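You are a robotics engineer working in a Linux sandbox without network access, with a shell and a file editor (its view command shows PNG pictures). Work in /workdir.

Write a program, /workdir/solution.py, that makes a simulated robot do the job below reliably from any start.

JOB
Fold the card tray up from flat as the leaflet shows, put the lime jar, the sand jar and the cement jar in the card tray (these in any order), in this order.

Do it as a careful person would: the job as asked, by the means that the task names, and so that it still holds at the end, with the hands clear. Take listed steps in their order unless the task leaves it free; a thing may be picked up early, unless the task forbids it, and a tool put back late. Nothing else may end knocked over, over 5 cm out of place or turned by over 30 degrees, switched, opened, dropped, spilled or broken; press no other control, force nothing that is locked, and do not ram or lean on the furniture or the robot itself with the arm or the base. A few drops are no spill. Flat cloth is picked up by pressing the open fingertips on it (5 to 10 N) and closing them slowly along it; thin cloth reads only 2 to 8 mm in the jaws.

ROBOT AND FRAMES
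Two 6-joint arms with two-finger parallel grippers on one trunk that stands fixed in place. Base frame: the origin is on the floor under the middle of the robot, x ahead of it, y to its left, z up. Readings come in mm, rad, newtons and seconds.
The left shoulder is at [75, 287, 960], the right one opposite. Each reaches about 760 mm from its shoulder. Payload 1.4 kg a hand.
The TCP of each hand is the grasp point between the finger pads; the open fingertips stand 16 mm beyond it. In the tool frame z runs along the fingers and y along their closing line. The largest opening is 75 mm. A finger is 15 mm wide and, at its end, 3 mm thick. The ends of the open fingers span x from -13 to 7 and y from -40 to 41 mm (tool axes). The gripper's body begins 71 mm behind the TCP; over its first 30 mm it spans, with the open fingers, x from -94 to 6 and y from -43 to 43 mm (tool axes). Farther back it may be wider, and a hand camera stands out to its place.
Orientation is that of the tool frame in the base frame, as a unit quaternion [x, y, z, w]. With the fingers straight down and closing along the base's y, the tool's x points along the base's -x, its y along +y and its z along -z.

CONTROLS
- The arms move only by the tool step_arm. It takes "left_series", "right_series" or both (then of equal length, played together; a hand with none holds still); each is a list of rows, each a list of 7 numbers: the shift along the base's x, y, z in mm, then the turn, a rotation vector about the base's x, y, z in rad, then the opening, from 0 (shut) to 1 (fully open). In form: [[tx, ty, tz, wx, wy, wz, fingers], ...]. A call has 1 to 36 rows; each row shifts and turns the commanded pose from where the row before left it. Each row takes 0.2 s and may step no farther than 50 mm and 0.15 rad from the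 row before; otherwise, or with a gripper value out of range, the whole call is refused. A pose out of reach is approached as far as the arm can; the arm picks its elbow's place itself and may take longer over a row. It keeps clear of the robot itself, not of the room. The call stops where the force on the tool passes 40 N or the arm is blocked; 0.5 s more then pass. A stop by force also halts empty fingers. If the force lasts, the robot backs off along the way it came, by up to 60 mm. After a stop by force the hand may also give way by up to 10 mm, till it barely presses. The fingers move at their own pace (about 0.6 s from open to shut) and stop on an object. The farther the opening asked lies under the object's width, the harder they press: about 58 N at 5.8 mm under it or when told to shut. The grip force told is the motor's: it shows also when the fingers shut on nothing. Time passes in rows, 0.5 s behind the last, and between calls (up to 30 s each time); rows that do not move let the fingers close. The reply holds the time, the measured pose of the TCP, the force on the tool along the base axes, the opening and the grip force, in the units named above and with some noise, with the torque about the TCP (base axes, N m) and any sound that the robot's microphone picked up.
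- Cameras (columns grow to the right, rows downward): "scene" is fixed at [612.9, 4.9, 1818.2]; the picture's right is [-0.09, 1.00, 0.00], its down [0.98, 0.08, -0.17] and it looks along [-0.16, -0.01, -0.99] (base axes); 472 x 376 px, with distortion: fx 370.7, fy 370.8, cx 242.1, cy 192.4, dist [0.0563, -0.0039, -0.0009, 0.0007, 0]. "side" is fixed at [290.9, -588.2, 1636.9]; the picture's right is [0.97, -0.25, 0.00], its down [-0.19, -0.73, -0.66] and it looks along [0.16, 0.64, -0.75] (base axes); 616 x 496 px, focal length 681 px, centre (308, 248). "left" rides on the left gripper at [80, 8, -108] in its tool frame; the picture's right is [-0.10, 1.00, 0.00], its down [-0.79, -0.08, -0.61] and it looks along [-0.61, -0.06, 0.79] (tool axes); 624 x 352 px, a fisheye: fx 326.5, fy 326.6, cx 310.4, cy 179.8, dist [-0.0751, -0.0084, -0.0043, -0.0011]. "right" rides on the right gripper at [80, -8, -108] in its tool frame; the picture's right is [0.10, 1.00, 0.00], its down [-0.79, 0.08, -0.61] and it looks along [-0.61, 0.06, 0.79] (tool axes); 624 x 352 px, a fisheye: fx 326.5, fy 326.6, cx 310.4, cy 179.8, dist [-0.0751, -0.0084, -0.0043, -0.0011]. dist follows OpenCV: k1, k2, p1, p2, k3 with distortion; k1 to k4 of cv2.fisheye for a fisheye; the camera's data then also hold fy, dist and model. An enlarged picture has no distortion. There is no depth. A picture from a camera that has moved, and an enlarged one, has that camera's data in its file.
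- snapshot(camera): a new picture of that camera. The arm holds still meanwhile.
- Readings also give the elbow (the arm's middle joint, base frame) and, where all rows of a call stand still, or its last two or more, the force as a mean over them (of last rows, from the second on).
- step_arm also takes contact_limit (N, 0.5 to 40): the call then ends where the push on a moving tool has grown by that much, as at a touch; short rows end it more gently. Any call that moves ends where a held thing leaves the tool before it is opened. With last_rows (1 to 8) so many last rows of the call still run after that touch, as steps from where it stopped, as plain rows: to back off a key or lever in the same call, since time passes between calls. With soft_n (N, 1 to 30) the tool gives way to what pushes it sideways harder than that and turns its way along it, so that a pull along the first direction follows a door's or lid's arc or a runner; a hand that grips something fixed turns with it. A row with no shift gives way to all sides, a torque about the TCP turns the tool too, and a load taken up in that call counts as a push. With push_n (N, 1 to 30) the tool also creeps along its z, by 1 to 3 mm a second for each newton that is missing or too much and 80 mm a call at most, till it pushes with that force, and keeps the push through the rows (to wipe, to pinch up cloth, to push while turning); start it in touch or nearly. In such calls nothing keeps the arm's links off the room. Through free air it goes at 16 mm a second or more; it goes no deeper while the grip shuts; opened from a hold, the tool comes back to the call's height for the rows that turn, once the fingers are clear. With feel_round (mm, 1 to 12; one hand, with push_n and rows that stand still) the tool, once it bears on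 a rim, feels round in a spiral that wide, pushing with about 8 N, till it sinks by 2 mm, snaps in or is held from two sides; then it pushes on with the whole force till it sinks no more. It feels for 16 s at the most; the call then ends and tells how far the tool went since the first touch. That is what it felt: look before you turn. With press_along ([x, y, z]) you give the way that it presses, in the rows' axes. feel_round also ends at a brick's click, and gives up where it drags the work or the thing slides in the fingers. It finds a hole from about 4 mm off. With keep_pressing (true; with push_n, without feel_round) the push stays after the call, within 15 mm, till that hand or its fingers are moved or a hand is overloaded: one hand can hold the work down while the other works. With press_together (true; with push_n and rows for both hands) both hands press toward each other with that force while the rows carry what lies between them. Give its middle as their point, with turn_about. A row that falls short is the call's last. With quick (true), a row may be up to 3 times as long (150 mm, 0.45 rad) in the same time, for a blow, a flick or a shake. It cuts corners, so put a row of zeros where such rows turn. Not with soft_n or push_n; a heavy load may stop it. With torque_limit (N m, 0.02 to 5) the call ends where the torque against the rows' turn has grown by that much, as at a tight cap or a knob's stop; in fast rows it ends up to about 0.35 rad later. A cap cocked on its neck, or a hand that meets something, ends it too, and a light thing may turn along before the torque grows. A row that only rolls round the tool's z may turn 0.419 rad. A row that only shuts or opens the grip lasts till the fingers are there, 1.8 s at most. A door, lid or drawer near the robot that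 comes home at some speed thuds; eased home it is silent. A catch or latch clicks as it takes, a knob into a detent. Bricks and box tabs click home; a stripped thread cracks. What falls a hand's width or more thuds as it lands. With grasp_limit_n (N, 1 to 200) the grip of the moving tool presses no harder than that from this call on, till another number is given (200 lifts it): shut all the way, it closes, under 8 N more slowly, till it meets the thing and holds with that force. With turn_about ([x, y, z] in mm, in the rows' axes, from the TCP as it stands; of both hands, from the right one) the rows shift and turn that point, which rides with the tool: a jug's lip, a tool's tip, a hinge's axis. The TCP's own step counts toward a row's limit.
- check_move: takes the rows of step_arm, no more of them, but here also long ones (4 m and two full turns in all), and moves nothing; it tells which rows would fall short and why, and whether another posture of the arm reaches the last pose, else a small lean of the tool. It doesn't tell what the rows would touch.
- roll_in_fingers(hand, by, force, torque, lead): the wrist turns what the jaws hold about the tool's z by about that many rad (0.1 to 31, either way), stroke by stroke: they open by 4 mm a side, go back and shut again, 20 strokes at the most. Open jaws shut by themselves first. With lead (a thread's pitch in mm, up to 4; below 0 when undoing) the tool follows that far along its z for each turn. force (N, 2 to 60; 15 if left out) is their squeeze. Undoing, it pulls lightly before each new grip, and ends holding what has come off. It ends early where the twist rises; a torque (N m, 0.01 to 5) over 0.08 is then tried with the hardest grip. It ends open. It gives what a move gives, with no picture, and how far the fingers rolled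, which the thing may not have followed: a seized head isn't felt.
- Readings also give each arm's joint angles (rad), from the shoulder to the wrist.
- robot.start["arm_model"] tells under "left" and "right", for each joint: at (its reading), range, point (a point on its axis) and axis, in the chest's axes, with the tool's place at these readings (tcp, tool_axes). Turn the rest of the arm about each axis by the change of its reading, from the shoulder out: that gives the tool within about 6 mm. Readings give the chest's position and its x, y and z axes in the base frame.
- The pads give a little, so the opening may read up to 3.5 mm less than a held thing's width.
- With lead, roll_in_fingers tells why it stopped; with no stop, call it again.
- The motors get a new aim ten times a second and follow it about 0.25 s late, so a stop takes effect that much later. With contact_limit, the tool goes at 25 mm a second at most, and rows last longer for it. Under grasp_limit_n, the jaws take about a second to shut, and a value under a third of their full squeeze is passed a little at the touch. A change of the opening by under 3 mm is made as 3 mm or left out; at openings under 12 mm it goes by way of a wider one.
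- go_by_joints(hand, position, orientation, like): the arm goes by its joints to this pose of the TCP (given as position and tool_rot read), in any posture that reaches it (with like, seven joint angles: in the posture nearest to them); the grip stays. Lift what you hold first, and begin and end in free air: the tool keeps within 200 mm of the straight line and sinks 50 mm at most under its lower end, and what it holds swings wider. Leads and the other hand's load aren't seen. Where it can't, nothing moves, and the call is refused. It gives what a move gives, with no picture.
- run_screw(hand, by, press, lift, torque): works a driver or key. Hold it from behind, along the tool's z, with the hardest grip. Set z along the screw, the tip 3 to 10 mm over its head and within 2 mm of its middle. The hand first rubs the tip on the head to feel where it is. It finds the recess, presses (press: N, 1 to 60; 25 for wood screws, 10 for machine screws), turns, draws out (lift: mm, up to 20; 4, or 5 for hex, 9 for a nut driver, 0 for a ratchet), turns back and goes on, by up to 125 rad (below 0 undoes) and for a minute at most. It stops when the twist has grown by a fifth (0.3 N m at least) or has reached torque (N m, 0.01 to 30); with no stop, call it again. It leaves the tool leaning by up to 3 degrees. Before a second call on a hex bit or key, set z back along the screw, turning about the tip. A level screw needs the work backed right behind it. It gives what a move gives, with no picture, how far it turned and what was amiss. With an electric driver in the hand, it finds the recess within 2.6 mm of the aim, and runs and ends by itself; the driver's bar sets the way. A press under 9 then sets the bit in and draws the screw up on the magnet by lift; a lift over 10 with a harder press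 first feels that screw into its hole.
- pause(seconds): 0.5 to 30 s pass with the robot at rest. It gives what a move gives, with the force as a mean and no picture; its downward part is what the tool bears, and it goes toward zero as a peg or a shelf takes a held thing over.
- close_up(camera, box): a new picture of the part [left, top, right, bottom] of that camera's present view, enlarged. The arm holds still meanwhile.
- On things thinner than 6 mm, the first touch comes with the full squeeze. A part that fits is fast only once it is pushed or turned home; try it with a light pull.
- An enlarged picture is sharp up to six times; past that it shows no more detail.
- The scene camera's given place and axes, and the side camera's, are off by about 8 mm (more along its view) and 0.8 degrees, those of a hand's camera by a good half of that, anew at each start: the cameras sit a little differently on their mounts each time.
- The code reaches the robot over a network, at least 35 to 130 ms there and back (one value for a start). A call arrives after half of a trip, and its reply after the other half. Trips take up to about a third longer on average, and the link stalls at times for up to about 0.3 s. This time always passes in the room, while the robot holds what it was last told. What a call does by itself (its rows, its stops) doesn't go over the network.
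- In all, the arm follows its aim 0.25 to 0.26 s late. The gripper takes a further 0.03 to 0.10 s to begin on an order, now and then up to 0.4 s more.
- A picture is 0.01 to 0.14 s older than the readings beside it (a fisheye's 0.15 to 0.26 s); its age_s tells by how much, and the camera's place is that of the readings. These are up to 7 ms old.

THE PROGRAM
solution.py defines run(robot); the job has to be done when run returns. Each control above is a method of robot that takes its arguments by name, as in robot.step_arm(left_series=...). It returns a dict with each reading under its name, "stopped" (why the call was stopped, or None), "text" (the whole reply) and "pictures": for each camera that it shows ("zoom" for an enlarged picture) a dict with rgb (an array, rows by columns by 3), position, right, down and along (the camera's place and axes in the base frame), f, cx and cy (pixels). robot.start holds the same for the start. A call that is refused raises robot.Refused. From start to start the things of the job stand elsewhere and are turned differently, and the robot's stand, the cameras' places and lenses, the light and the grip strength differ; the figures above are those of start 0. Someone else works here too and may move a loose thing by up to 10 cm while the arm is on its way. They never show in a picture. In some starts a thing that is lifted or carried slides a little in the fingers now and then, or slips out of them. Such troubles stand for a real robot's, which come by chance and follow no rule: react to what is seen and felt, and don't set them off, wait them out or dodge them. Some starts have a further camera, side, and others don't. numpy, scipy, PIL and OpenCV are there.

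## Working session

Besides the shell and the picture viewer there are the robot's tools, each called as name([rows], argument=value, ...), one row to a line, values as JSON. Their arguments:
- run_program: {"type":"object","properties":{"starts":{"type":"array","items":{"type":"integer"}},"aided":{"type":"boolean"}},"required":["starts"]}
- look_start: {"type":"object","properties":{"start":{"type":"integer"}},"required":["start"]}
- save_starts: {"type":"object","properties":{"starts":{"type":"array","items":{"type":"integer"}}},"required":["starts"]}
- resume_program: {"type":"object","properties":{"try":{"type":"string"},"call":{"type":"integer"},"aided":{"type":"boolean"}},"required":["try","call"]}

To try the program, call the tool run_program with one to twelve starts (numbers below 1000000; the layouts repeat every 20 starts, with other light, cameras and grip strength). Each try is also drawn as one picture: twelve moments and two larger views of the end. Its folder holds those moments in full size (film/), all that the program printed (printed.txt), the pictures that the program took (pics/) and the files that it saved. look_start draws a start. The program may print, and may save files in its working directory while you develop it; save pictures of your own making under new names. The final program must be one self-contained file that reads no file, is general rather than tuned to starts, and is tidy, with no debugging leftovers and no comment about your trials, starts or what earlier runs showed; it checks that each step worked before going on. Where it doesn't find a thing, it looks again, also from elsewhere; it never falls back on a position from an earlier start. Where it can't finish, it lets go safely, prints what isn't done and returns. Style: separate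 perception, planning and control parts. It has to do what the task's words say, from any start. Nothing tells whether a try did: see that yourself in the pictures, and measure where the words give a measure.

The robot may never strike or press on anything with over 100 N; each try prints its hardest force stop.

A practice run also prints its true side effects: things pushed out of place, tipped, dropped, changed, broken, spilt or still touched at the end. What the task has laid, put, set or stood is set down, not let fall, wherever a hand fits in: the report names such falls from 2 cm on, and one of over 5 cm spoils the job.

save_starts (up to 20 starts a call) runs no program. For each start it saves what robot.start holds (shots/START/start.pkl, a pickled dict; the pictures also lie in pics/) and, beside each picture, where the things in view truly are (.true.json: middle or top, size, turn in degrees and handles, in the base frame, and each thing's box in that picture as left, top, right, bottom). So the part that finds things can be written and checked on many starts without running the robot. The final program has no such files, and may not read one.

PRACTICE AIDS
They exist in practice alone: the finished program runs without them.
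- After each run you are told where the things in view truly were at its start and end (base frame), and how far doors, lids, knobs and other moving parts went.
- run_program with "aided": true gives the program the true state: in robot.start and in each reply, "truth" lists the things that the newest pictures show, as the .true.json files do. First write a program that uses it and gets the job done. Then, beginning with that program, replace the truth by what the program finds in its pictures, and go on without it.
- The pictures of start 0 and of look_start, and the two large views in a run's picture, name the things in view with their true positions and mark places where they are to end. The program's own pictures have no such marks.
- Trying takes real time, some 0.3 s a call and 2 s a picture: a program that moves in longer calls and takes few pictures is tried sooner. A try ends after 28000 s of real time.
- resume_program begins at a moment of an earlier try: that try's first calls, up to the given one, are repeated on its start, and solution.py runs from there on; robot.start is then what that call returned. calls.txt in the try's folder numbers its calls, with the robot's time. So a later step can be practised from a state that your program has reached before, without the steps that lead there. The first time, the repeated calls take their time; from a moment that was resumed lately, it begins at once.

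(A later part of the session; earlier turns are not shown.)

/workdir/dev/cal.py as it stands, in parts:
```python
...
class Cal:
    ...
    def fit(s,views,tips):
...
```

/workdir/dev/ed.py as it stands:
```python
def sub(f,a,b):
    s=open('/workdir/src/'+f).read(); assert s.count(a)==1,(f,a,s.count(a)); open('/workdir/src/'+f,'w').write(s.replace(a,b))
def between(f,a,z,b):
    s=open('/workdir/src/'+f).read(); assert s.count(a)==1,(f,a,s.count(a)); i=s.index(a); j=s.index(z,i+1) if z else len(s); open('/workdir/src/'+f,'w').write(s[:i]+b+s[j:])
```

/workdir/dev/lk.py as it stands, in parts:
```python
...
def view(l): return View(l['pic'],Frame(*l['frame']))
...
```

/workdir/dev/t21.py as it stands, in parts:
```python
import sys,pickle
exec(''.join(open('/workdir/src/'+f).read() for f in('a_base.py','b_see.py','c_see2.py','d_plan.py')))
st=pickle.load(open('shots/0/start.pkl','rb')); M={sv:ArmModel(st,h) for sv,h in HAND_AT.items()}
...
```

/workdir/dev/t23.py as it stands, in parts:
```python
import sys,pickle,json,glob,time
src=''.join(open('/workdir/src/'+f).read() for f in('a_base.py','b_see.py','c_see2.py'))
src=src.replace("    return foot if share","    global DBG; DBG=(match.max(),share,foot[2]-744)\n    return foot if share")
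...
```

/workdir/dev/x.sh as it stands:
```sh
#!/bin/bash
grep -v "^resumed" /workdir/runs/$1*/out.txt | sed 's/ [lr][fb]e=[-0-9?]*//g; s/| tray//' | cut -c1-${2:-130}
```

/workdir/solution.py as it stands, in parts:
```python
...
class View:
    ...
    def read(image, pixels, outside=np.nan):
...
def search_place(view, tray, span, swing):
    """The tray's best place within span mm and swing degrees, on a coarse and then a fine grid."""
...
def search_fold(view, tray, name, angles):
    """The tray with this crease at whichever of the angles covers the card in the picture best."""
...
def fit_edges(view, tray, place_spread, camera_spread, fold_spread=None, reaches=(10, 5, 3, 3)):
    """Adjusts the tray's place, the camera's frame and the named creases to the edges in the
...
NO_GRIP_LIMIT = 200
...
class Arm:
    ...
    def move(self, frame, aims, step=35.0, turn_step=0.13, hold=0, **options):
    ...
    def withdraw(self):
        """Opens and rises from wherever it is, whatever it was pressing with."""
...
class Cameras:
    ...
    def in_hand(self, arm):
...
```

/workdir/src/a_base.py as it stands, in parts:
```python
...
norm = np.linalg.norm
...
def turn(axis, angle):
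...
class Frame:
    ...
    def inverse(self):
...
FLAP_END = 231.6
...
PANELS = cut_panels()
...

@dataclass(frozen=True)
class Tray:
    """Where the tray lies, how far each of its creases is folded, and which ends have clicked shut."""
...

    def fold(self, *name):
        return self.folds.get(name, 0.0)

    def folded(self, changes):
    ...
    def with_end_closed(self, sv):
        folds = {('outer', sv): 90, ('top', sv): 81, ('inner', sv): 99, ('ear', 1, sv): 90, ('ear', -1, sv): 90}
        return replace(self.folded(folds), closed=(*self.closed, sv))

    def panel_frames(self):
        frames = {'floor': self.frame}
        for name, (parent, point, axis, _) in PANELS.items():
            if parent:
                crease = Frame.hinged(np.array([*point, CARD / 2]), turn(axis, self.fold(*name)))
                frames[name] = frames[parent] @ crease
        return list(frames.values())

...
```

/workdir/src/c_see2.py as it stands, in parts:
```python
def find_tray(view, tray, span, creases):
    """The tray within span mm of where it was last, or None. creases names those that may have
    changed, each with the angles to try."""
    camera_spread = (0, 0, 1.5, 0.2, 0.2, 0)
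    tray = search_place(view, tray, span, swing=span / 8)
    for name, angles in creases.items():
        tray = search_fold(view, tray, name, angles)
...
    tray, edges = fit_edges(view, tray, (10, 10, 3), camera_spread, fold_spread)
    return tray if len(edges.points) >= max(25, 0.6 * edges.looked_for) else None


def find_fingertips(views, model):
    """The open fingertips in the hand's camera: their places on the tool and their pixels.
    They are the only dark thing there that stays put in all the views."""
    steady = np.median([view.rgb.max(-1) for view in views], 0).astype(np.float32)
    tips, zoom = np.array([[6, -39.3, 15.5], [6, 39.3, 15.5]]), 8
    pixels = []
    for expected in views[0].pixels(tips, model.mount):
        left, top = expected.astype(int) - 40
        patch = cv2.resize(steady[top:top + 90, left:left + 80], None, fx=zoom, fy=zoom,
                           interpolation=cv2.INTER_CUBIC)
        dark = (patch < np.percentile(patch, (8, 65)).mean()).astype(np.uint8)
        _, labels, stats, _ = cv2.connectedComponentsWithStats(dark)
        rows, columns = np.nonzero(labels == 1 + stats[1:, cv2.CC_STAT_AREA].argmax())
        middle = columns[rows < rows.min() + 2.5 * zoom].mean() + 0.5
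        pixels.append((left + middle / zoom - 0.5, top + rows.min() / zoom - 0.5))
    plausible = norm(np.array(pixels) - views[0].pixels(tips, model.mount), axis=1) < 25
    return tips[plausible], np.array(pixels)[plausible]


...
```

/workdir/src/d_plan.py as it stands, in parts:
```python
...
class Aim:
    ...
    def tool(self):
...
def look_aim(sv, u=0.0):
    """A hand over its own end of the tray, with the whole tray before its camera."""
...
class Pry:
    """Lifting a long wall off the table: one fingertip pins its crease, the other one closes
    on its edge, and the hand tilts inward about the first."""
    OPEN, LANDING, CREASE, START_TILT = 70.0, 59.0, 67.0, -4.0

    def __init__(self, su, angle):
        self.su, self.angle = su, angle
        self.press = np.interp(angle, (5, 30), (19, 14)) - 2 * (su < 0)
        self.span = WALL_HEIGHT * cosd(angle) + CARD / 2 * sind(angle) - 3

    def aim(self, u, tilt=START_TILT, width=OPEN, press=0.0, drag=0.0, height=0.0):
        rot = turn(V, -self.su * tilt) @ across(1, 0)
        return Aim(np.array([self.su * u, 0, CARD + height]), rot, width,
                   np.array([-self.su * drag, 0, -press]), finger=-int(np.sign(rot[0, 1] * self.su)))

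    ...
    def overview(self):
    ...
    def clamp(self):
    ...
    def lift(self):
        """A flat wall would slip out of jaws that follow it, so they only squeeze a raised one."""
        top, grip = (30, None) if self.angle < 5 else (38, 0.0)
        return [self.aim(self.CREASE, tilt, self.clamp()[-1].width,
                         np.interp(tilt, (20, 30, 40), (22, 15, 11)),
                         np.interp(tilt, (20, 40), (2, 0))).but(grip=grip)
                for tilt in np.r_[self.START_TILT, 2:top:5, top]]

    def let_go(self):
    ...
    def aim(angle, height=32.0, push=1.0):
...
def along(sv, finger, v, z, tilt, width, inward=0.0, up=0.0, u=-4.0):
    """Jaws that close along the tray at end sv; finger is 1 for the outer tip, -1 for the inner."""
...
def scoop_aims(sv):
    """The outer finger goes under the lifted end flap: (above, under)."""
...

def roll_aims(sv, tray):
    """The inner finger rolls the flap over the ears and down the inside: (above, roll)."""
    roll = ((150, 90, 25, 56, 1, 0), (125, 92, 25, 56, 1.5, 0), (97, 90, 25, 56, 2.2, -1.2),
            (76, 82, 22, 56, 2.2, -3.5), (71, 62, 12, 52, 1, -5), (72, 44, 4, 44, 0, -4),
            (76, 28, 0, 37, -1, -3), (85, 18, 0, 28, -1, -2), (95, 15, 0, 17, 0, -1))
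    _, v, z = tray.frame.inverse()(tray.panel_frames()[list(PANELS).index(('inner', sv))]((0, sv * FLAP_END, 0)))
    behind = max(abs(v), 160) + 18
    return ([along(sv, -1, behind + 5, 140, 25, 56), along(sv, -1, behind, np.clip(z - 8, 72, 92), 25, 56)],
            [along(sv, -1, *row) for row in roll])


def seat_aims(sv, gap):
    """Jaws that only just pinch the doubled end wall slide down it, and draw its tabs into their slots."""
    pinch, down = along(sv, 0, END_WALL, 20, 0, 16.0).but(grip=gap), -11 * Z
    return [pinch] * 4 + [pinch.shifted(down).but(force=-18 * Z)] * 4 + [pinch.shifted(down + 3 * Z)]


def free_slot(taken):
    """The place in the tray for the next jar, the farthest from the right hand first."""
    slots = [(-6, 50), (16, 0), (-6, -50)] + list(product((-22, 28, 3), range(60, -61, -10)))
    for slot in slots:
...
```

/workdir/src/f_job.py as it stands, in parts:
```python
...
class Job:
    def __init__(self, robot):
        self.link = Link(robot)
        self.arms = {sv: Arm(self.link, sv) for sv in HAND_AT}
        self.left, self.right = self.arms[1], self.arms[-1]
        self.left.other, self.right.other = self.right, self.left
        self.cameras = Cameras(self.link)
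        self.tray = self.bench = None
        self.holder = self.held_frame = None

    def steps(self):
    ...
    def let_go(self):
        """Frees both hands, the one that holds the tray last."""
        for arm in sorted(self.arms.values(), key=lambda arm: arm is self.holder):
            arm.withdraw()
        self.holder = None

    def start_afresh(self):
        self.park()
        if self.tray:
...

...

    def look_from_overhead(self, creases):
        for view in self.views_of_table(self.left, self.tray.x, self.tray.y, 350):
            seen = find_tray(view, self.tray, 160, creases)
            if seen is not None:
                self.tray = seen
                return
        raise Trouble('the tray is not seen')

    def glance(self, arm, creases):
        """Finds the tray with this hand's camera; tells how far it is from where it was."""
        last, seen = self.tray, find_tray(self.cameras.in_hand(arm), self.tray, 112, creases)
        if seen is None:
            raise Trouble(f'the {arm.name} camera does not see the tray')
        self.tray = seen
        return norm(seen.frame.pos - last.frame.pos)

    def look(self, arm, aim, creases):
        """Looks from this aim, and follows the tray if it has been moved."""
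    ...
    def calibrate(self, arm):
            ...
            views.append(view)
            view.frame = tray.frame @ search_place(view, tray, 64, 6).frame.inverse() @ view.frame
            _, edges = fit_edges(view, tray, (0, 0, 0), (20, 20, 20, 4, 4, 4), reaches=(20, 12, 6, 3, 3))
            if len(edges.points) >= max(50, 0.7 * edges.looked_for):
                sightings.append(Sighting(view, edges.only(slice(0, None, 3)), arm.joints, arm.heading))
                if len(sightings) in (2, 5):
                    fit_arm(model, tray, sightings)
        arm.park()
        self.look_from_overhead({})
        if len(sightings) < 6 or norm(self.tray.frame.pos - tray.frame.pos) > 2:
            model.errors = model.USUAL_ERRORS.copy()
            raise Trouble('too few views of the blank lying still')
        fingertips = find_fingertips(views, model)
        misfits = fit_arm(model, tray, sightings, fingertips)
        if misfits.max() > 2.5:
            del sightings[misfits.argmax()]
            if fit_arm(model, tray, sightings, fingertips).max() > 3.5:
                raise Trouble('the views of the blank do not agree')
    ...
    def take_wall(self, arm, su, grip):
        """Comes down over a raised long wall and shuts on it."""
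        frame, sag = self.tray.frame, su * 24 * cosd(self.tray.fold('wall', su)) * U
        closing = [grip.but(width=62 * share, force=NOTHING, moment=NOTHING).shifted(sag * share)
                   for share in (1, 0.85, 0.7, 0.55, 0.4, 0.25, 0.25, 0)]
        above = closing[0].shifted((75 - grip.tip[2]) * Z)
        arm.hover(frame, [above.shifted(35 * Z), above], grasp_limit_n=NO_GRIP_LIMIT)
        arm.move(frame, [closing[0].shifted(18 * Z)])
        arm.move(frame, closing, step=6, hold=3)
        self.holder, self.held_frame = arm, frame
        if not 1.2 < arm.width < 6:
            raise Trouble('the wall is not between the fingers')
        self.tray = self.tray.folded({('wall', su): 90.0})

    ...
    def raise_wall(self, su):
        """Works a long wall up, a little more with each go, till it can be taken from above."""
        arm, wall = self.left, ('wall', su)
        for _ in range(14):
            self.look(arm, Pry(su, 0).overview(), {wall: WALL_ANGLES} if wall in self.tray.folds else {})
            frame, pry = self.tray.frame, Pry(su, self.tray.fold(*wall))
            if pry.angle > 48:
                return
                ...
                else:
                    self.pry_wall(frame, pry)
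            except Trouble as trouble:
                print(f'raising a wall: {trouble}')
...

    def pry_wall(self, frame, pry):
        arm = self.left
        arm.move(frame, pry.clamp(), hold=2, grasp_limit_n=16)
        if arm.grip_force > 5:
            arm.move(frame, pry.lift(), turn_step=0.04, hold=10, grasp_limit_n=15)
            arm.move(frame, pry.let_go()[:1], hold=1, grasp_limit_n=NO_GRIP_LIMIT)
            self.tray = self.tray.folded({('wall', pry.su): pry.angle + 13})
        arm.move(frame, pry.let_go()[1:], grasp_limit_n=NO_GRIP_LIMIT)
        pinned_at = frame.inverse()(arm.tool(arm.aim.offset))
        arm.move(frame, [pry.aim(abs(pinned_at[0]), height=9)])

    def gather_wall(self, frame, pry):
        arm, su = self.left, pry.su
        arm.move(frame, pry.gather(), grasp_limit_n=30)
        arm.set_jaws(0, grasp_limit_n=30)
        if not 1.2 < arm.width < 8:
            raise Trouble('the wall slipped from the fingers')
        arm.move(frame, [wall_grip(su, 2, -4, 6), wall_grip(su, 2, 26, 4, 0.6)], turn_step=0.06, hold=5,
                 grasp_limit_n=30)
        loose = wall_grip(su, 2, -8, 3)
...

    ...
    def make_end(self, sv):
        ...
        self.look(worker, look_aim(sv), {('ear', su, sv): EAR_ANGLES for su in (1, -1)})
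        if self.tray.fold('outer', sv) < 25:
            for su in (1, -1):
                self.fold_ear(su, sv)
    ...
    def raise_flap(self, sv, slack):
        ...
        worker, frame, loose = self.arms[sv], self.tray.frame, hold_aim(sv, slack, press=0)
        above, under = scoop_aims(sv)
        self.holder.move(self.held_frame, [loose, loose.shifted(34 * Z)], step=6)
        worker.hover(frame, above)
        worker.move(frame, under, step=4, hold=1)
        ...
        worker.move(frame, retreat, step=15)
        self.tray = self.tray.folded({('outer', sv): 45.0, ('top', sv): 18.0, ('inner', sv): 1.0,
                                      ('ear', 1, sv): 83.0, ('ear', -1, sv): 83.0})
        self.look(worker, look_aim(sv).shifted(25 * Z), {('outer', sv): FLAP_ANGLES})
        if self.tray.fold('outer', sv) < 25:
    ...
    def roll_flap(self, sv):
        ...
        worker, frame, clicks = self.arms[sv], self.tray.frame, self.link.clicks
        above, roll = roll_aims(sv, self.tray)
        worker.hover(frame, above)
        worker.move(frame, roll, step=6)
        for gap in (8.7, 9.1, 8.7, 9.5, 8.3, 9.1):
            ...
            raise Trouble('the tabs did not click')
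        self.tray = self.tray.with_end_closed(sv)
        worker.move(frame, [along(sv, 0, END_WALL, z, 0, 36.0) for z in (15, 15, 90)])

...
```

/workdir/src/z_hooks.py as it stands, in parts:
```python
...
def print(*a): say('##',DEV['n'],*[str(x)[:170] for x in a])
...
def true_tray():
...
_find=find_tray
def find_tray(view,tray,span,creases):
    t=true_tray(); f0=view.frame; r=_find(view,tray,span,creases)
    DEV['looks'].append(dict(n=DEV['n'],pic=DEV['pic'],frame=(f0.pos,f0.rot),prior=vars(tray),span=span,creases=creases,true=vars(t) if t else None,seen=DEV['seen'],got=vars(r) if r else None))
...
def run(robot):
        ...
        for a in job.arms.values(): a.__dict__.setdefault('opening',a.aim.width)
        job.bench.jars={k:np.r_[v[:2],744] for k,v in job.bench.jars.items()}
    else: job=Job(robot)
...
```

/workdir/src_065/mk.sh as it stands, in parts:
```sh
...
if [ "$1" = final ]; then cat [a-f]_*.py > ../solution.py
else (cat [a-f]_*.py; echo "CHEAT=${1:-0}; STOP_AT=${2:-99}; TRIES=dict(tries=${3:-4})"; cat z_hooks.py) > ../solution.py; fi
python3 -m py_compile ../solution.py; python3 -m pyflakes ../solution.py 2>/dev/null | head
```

```bash
cd /workdir && cat > dev/pr.py <<'E'
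import sys,re,glob
for d in sorted(sum([glob.glob(f'/workdir/runs/{r}*') for r in sys.argv[1:]],[])):
    o='';prev=''
    for l in open(d+'/out.txt'):
        w=l.split()
        if l.startswith('==') and 'wall' in l: W='B' if 'back' in l else 'F'; o+=f'\n   {W}:'
        if l.startswith('L') and o:
            m=re.search(r'\| err.* '+W+r'=(\d+)',l); a=int(m[1]) if m else 0
            if prev in('pry_wall','gather_wall','stop'): o+=f'>{a}'; prev=''
        if l.startswith('  ! STOP') and 'force' in l and o: o+='!'
        if l.startswith(' .') :
            if w[2] in('pry_wall','gather_wall') and prev=='raise_wall':
                du=int(w[5][2:].split(',')[0])*(1 if W=='B' else -1); o+=f" {w[2][0]}({du},{w[7][1:].split('.')[0]}/{w[7].split('/')[1]})"
            if w[2]=='slide_nearer' and prev!=w[2]: o+=' S'
            prev=w[2]
        if 'right end' in l: break
    print(d[-11:],o)
E
python3 dev/pr.py 067
```

```text
/067_start0 
   B: p(9,56/12)>12 p(9,56/11)>26 p(7,49/13)>35 g(11,17/3)>60
   F: p(-1,60/13)>8 p(-1,60/11)>22 p(1,51/14)>33 g(5,17/2)>60!
/067_start1 
   B: p(7,54/13)>13 p(8,54/11)>26 p(7,49/14)>38 g(10,17/3)>60
   F:! p(0,63/0)>0! p(0,61/0)>0 p(2,54/12)>12 p(1,56/12)>26 p(0,49/14)>37! g(0,33/2)>37 g(5,18/3)>60
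067_start11 
   B: S p(5,57/13)>12 p(8,53/15)>25 p(8,49/14)>37 g(9,17/3)>60
   F: p(-5,61/14)>10 p(-3,57/12)>25 p(0,57/12)>34! g(0,39/2)>35 g(3,17/3)>59
067_start15 
   B: p(6,56/14)>12 p(6,55/11)>26 p(5,49/14)>36 g(11,18/4)>59
   F: p(2,57/10)>13 p(2,56/12)>26 p(3,51/11)>37 g(5,16/3)>59
067_start17 
   B: S p(9,53/5)>0 p(8,53/2)>0 p(9,53/0)>0 p(7,53/0)>0 p(10,53/6)>0 p(8,51/0)>0 p(9,52/0)>0 p(8,53/4)>0 p(8,54/10)>13 p(9,53/13)>26 p(8,49/13)>38 g(13,17/3)>59
   F: p(-2,58/14)>12! p(0,55/0)>13 p(-1,55/14)>27 p(0,52/13)>41! g(0,46/0)>41 g(4,16/3)>59
067_start19 
   B: p(5,58/13)>9 p(8,55/12)>23 p(6,50/13)>34 g(8,15/3)>60
   F: p(1,56/11)>13 p(1,58/14)>26 p(1,50/10)>37 g(6,17/4)>58
/067_start2 
   B: p(9,53/3)>0 p(9,52/2)>0 p(7,55/12)>12 p(8,54/15)>25 p(7,49/13)>36 g(10,17/3)>60
   F: p(3,54/12)>13 p(1,57/10)>27 p(2,49/14)>39 g(7,17/3)>59
/067_start3 
   B: p(9,53/4)>0 p(8,53/2)>0 p(9,53/11)>0 p(8,54/13)>13 p(8,54/12)>26 p(7,49/11)>38 g(12,17/3)>60
   F: p(1,54/8)>12 p(1,54/12)>26 p(2,49/16)>37 g(8,16/3)>59
```

```bash
cd /workdir && python3 - <<'E'
exec(open('dev/ed.py').read())
sub('a_base.py','''@dataclass(frozen=True)
class Tray:''','''FLAT, RAISED, CURLED, SUNK, HOME = (0, 0, 0), (45, 18, 1), (50, 48, 60), (15, 45, 58), (90, 81, 99)


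def flap_folds(sv, state):
    """The three creases of an end flap that is in one of the states above."""
    return {(part, sv): angle for part, angle in zip(('outer', 'top', 'inner'), state)}


def ear_folds(sv, angle):
    return {('ear', su, sv): angle for su in (1, -1)}


@dataclass(frozen=True)
class Tray:''')
between('a_base.py',"        folds = {('outer', sv): 90,","    def panel_frames","""        return replace(self.folded({**flap_folds(sv, HOME), **ear_folds(sv, 90)}), closed=(*self.closed, sv))

""")
between('c_see2.py','def find_tray(','def find_fingertips','''def find_tray(view, guesses, span, creases):
    """The tray, as the best of these guesses fits within span mm of its place, or None. creases
    names those that may have changed, each with the angles to try."""
    frame, fits = view.frame, []
    for guess in guesses:
        view.frame = frame
        tray = search_place(view, guess, span, swing=span / 8)
        for name, angles in creases.items():
            tray = search_fold(view, tray, name, angles)
        fold_spread = {name: 4.0 for name in [*tray.loose_creases, *creases]}
        tray, edges = fit_edges(view, tray, (10, 10, 3), (0, 0, 1.5, 0.2, 0.2, 0), fold_spread)
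        enough = 0.6 if tray.distance_to(guess) > 10 else 0.45
        if len(edges.points) >= max(25, enough * edges.looked_for):
            fits.append((2 * len(edges.points) - edges.looked_for, tray))
    return max(fits, key=lambda fit: fit[0])[1] if fits else None


''')
sub('a_base.py','''    def fold(self, *name):''','''    def distance_to(self, other):
        return np.hypot(self.x - other.x, self.y - other.y)

    def fold(self, *name):''')
# pry
sub('d_plan.py','''    OPEN, LANDING, CREASE, START_TILT = 70.0, 59.0, 67.0, -4.0

    def __init__(self, su, angle):
        self.su, self.angle = su, angle''','''    OPEN, LANDING, CREASE = 70.0, 59.0, 67.0

    def __init__(self, su, angle=0.0, dip=4.0):
        """dip is the outward tilt that brings the outer fingertip down on the table."""
        self.su, self.angle, self.dip = su, angle, dip''')
sub('d_plan.py','''tilt=START_TILT, width=OPEN, press=0.0, drag=0.0, height=0.0):
        rot = turn(V, -self.su * tilt) @''','''tilt=None, width=OPEN, press=0.0, drag=0.0, height=0.0):
        rot = turn(V, self.su * (self.dip if tilt is None else -tilt)) @''')
sub('d_plan.py','np.r_[self.START_TILT, 2:top:5, top]','np.r_[-self.dip, 2:top:5, top]')
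between('d_plan.py','def roll_aims(','def seat_aims','''def roll_aims(sv, tray):
    """The inner finger rolls the flap over the ears and down the inside: (above, roll). A flap
    that is curled already would sink under it, so then the outer finger stands it up first."""
    down = [along(sv, -1, *row) for row in ((71, 62, 12, 52, 1, -5), (72, 44, 4, 44, 0, -4),
            (76, 28, 0, 37, -1, -3), (85, 18, 0, 28, -1, -2), (95, 15, 0, 17, 0, -1))]
    if tray.fold('inner', sv) > 35:
        under = ((225, 110, 45, 75), (225, 30, 45, 75), (190, 10, 48, 75), (150, 12, 48, 75, 0.5),
                 (128, 24, 45, 75, 1.5), (116, 34, 36, 72, 2.5))
        aims = [along(sv, 1, *row) for row in under]
        return aims[:2], aims[2:] + down
    inner = tray.frame.inverse() @ tray.panel_frames()[list(PANELS).index(('inner', sv))]
    _, v, z = inner((0, sv * FLAP_END, 0))
    behind = max(abs(v), 160) + 18
    over = ((behind + 5, 140, 25, 56), (behind, np.clip(z - 8, 72, 92), 25, 56), (150, 90, 25, 56, 1, 0),
            (125, 92, 25, 56, 1.5, 0), (97, 90, 25, 56, 2.2, -1.2), (76, 82, 22, 56, 2.2, -3.5))
    aims = [along(sv, -1, *row) for row in over]
    return aims[:2], aims[2:] + down


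''')
sub('f_job.py','''        self.holder = self.held_frame = None
''','''        self.holder = self.held_frame = self.held_wall = None
        self.doubts = []
''')
sub('f_job.py','''            arm.withdraw()
        self.holder = None
''','''            arm.withdraw()
        if self.holder and not self.tray.closed:
            self.tray = self.tray.folded({self.held_wall: 75.0})
        self.holder = None
''')
sub('f_job.py','''            self.look_from_overhead({name: range(-20, 100, 8) for name in self.tray.loose_creases})''','''            self.look_from_overhead()''')
sub('f_job.py','''    def look_from_overhead(self, creases):''','''    def guesses(self):
        """The tray in each of the states that the last piece of work may have left it in."""
        return [self.tray.folded(folds) for folds in self.doubts] or [self.tray]

    def look_from_overhead(self):''')
sub('f_job.py','find_tray(view, self.tray, 160, creases)','find_tray(view, self.guesses(), 160, {})')
sub('f_job.py','find_tray(self.cameras.in_hand(arm), self.tray, 112','find_tray(self.cameras.in_hand(arm), self.guesses(), 112')
sub('f_job.py','return norm(seen.frame.pos - last.frame.pos)','return seen.distance_to(last)')
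sub('f_job.py','norm(self.tray.frame.pos - tray.frame.pos) > 2:','self.tray.distance_to(tray) > 5:')
sub('f_job.py','''        self.holder, self.held_frame = arm, frame
''','''        self.holder, self.held_frame, self.held_wall = arm, frame, ('wall', su)
''')
sub('f_job.py','''        self.tray = self.tray.folded({('wall', su): 90.0})''','''        self.tray = self.tray.folded({self.held_wall: 90.0})''')
s=open('src/f_job.py').read().replace('look_from_overhead({})','look_from_overhead()'); open('src/f_job.py','w').write(s)
sub('f_job.py','''        arm, wall = self.left, ('wall', su)
        for _ in range(14):
            self.look(arm, Pry(su, 0).overview()''','''        arm, wall, dip = self.left, ('wall', su), 3.3 - 0.7 * su
        for _ in range(14):
            self.look(arm, Pry(su).overview()''')
sub('f_job.py','Pry(su, self.tray.fold(*wall))','Pry(su, self.tray.fold(*wall), dip)')
sub('f_job.py','''                    self.pry_wall(frame, pry)
''','''                    dip = np.clip(dip + self.pry_wall(frame, pry), 0, 7)
''')
between('f_job.py','    def pry_wall(','    def gather_wall','''    def pry_wall(self, frame, pry):
        """Gives the change of dip to try next: the outer fingertip may have stuck on the table
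        short of the wall's edge, or have passed over it."""
        def pinned_at():
            return abs(frame.inverse()(arm.tool(arm.aim.offset))[0])

        arm = self.left
        arm.move(frame, pry.clamp(), hold=2, grasp_limit_n=16)
        change = -1.2 if pinned_at() > pry.CREASE + 5 else 1.2
        if arm.grip_force > 5:
            arm.move(frame, pry.lift(), turn_step=0.04, hold=10, grasp_limit_n=15)
            change *= arm.grip_force < 3
            arm.move(frame, pry.let_go()[:1], hold=1, grasp_limit_n=NO_GRIP_LIMIT)
            self.tray = self.tray.folded({('wall', pry.su): pry.angle + 13})
        arm.move(frame, pry.let_go()[1:], grasp_limit_n=NO_GRIP_LIMIT)
        arm.move(frame, [pry.aim(pinned_at(), height=9)])
        return change

''')
sub('f_job.py','''        if self.tray.fold('outer', sv) < 25:
            for su in (1, -1):''','''        if self.tray.fold('outer', sv) < 25 and self.tray.fold('inner', sv) < 35:
            for su in (1, -1):''')
sub('f_job.py','''        above, under = scoop_aims(sv)
''','''        above, under = scoop_aims(sv)
        self.doubts = [flap_folds(sv, state) for state in (FLAT, RAISED)]
''')
between('f_job.py',"        self.tray = self.tray.folded({('outer', sv): 45.0","        self.look(worker, look_aim(sv).shifted","""        self.tray = self.tray.folded(ear_folds(sv, 83))
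""")
sub('f_job.py','''        above, roll = roll_aims(sv, self.tray)
''','''        above, roll = roll_aims(sv, self.tray)
        self.doubts = [flap_folds(sv, state) for state in (RAISED, CURLED, SUNK, HOME)]
''')
sub('f_job.py','''        self.tray = self.tray.with_end_closed(sv)
''','''        self.tray, self.doubts = self.tray.with_end_closed(sv), []
''')
sub('z_hooks.py','''def find_tray(view,tray,span,creases):
    t=true_tray(); f0=view.frame; r=_find(view,tray,span,creases)''','''def find_tray(view,gs,span,creases):
    t=true_tray(); f0=view.frame; r=_find(view,gs,span,creases); tray=gs[0]''')
sub('z_hooks.py',"        job.bench.jars={","        job.__dict__.setdefault('doubts',[]); job.__dict__.setdefault('held_wall',('wall',-1))\n        job.bench.jars={")
E
bash src/mk.sh 0 99 1; cat >> solution.py <<'E'
def EXP(job):
    sv=-1
    job.doubts=[flap_folds(sv, state) for state in (RAISED, CURLED, SUNK, HOME)]
    job.let_go(); job.start_afresh()
    job.make_end(-1)
E
```

```text
(no output)
```

resume_program(try="067_start0", call=332, aided=true)

```text
start 0: the program ran to its end; ended at 575 s after 26 calls; force stops 0; side effects: keep box front is still touched; picture: runs/071_start0/film.png
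truly, at the start (base frame, mm): card tray middle [418.0, 129.0, 741.0], turned -87.0 degrees; lime jar middle [477.0, -167.0, 777.0], turned -102.0 degrees; card tray inside top [422.0, 129.0, 743.0], turned -87.0 degrees; sand jar middle [557.0, -183.0, 777.0], turned -102.0 degrees; cement jar middle [637.0, -199.0, 777.0], turned -102.0 degrees; card tray front wall middle [322.0, 124.0, 741.0], turned to 0.0 degrees (shut 90.0, open 0.0); card tray right front ear middle [331.0, -11.0, 741.0], turned to 0.0 degrees (shut 90.0, open 0.0); card tray left front ear middle [317.0, 258.0, 741.0], turned to 0.0 degrees (shut 90.0, open 0.0); card tray right outer wall middle [425.0, -9.0, 741.0], turned to 0.0 degrees (shut 90.0, open 0.0); card tray left outer wall middle [411.0, 266.0, 741.0], turned to 0.0 degrees (shut 90.0, open 0.0); card tray right wall top middle [427.0, -41.0, 741.0], turned to 0.0 degrees (shut 90.0, open 0.0); card tray left wall top middle [409.0, 298.0, 741.0], turned to 0.0 degrees (shut 90.0, open 0.0); card tray right inner wall middle [428.0, -73.0, 741.0], turned to 0.0 degrees (shut 90.0, open 0.0); card tray back wall middle [514.0, 133.0, 741.0], turned to 0.0 degrees (shut 90.0, open 0.0); card tray left inner wall middle [408.0, 330.0, 741.0], turned to 0.0 degrees (shut 90.0, open 0.0); card tray right back ear middle [519.0, -1.0, 741.0], turned to 0.0 degrees (shut 90.0, open 0.0)
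truly, at the end (base frame, mm): card tray middle [358.0, 167.0, 742.0], turned -92.0 degrees; lime jar middle [477.0, -167.0, 777.0], turned -102.0 degrees; card tray inside top [362.0, 167.0, 743.0], turned -92.0 degrees; sand jar middle [557.0, -183.0, 777.0], turned -102.0 degrees; cement jar middle [637.0, -199.0, 777.0], turned -102.0 degrees; card tray left front ear middle [293.0, 304.0, 769.0], turned to -0.1 degrees (shut 90.0, open 0.0); card tray front wall middle [289.0, 169.0, 770.0], turned to 83.8 degrees (shut 90.0, open 0.0); card tray left outer wall middle [362.0, 305.0, 742.0], turned to 0.2 degrees (shut 90.0, open 0.0); card tray right wall top middle [354.0, 22.0, 789.0], turned to 48.1 degrees (shut 90.0, open 0.0); card tray right inner wall middle [355.0, 49.0, 803.0], turned to 61.5 degrees (shut 90.0, open 0.0); card tray left wall top middle [363.0, 337.0, 742.0], turned to -0.1 degrees (shut 90.0, open 0.0); card tray right outer wall middle [355.0, 40.0, 764.0], turned to 49.3 degrees (shut 90.0, open 0.0); card tray left inner wall middle [364.0, 369.0, 742.0], turned to -0.1 degrees (shut 90.0, open 0.0); card tray right back ear middle [394.0, 58.0, 771.0], turned to 83.4 degrees (shut 90.0, open 0.0); card tray right front ear middle [315.0, 59.0, 772.0], turned to 82.0 degrees (shut 90.0, open 0.0); card tray left back ear middle [440.0, 298.0, 769.0], turned to -17.9 degrees (shut 90.0, open 0.0)
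truly, parts that move: card tray front wall turns from 90 (shut) to 0 (open) degrees: 0 at the start, 0 to 90.9 on the way, 83.8 at the end; card tray right front ear turns from 90 (shut) to 0 (open) degrees: 0 at the start, 0 to 90 on the way, 82 at the end; card tray left front ear turns from 90 (shut) to 0 (open) degrees: 0 at the start, -0.1 to 0 on the way, -0.1 at the end; card tray right outer wall turns from 90 (shut) to 0 (open) degrees: 0 at the start, 0 to 90.4 on the way, 49.3 at the end; card tray left outer wall turns from 90 (shut) to 0 (open) degrees: 0 at the start, 0 to 0.6 on the way, 0.2 at the end; card tray right wall top turns from 90 (shut) to 0 (open) degrees: 0 at the start, 0 to 79.2 on the way, 48.1 at the end; card tray left wall top turns from 90 (shut) to 0 (open) degrees: 0 at the start, -0.1 to 0 on the way, -0.1 at the end; card tray right inner wall turns from 90 (shut) to 0 (open) degrees: 0 at the start, 0 to 110.2 on the way, 61.5 at the end
```

```bash
cd /workdir && bash dev/x.sh 071 150 | grep -v take_wall
```

```text
L 341 [357,163,-1] F=73 B=84 ro=52 rt=32 ri=7 | err [0.8 0.2 0.1] F=73 B=86 ro=50? rt=48? ri=62?
L 344 [358,162,-1] F=73 B=87 ro=50 rt=48 ri=59 | err [ 1.5 -0.6 -0.1] F=73 B=86 ro=50 rt=48? ri=62
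 . 349 make_end l [-66,77,9] d[1,-3,1] F[-3,0,-13] w2.0/58  [-2,0,-1,0] F=84 B=86 ro=49 rt=48? ri=62
L 352 [357,198,-1] F=77 B=86 ro=26 rt=31 ri=57 | err [ 2.4 36.6  0.7] F=84 B=86? ro=49 rt=48 ri=62
L 355 [355,166,-1] F=83 B=87 ro=48 rt=15 | err [0.2 3.9 0.6] F=84 B=86? ro=49 rt=48 ri=62
L 358 [357,172,-2] F=82 B=86 ro=43 rt=13 | err [ 1.5 10.1  0.4] F=84 B=86? ro=49 rt=48 ri=62
= 358 close_end -1
CRASH Traceback (most recent call last):
  File "solution.py", line 1637, in run
    if 'EXP' in globals(): EXP(job); first=99
                           ~~~^^^^^
  File "solution.py", line 1670, in EXP
    job.make_end(-1)
    ~~~~~~~~~~~~^^^^
  File "solution.py", line 1412, in make_end
    self.close_end(sv)
    ~~~~~~~~~~~~~~^^^^
  File "solution.py", line 1622, in g
    say('=',DEV['n'],name,*a); DEV['ck'][DEV['n']]=(key(self.link.readings),pack(self,(DEV['i'],name,a))); return f(self,*a)
                                                                                       ~~~^^^^^
KeyError: 'i'
```

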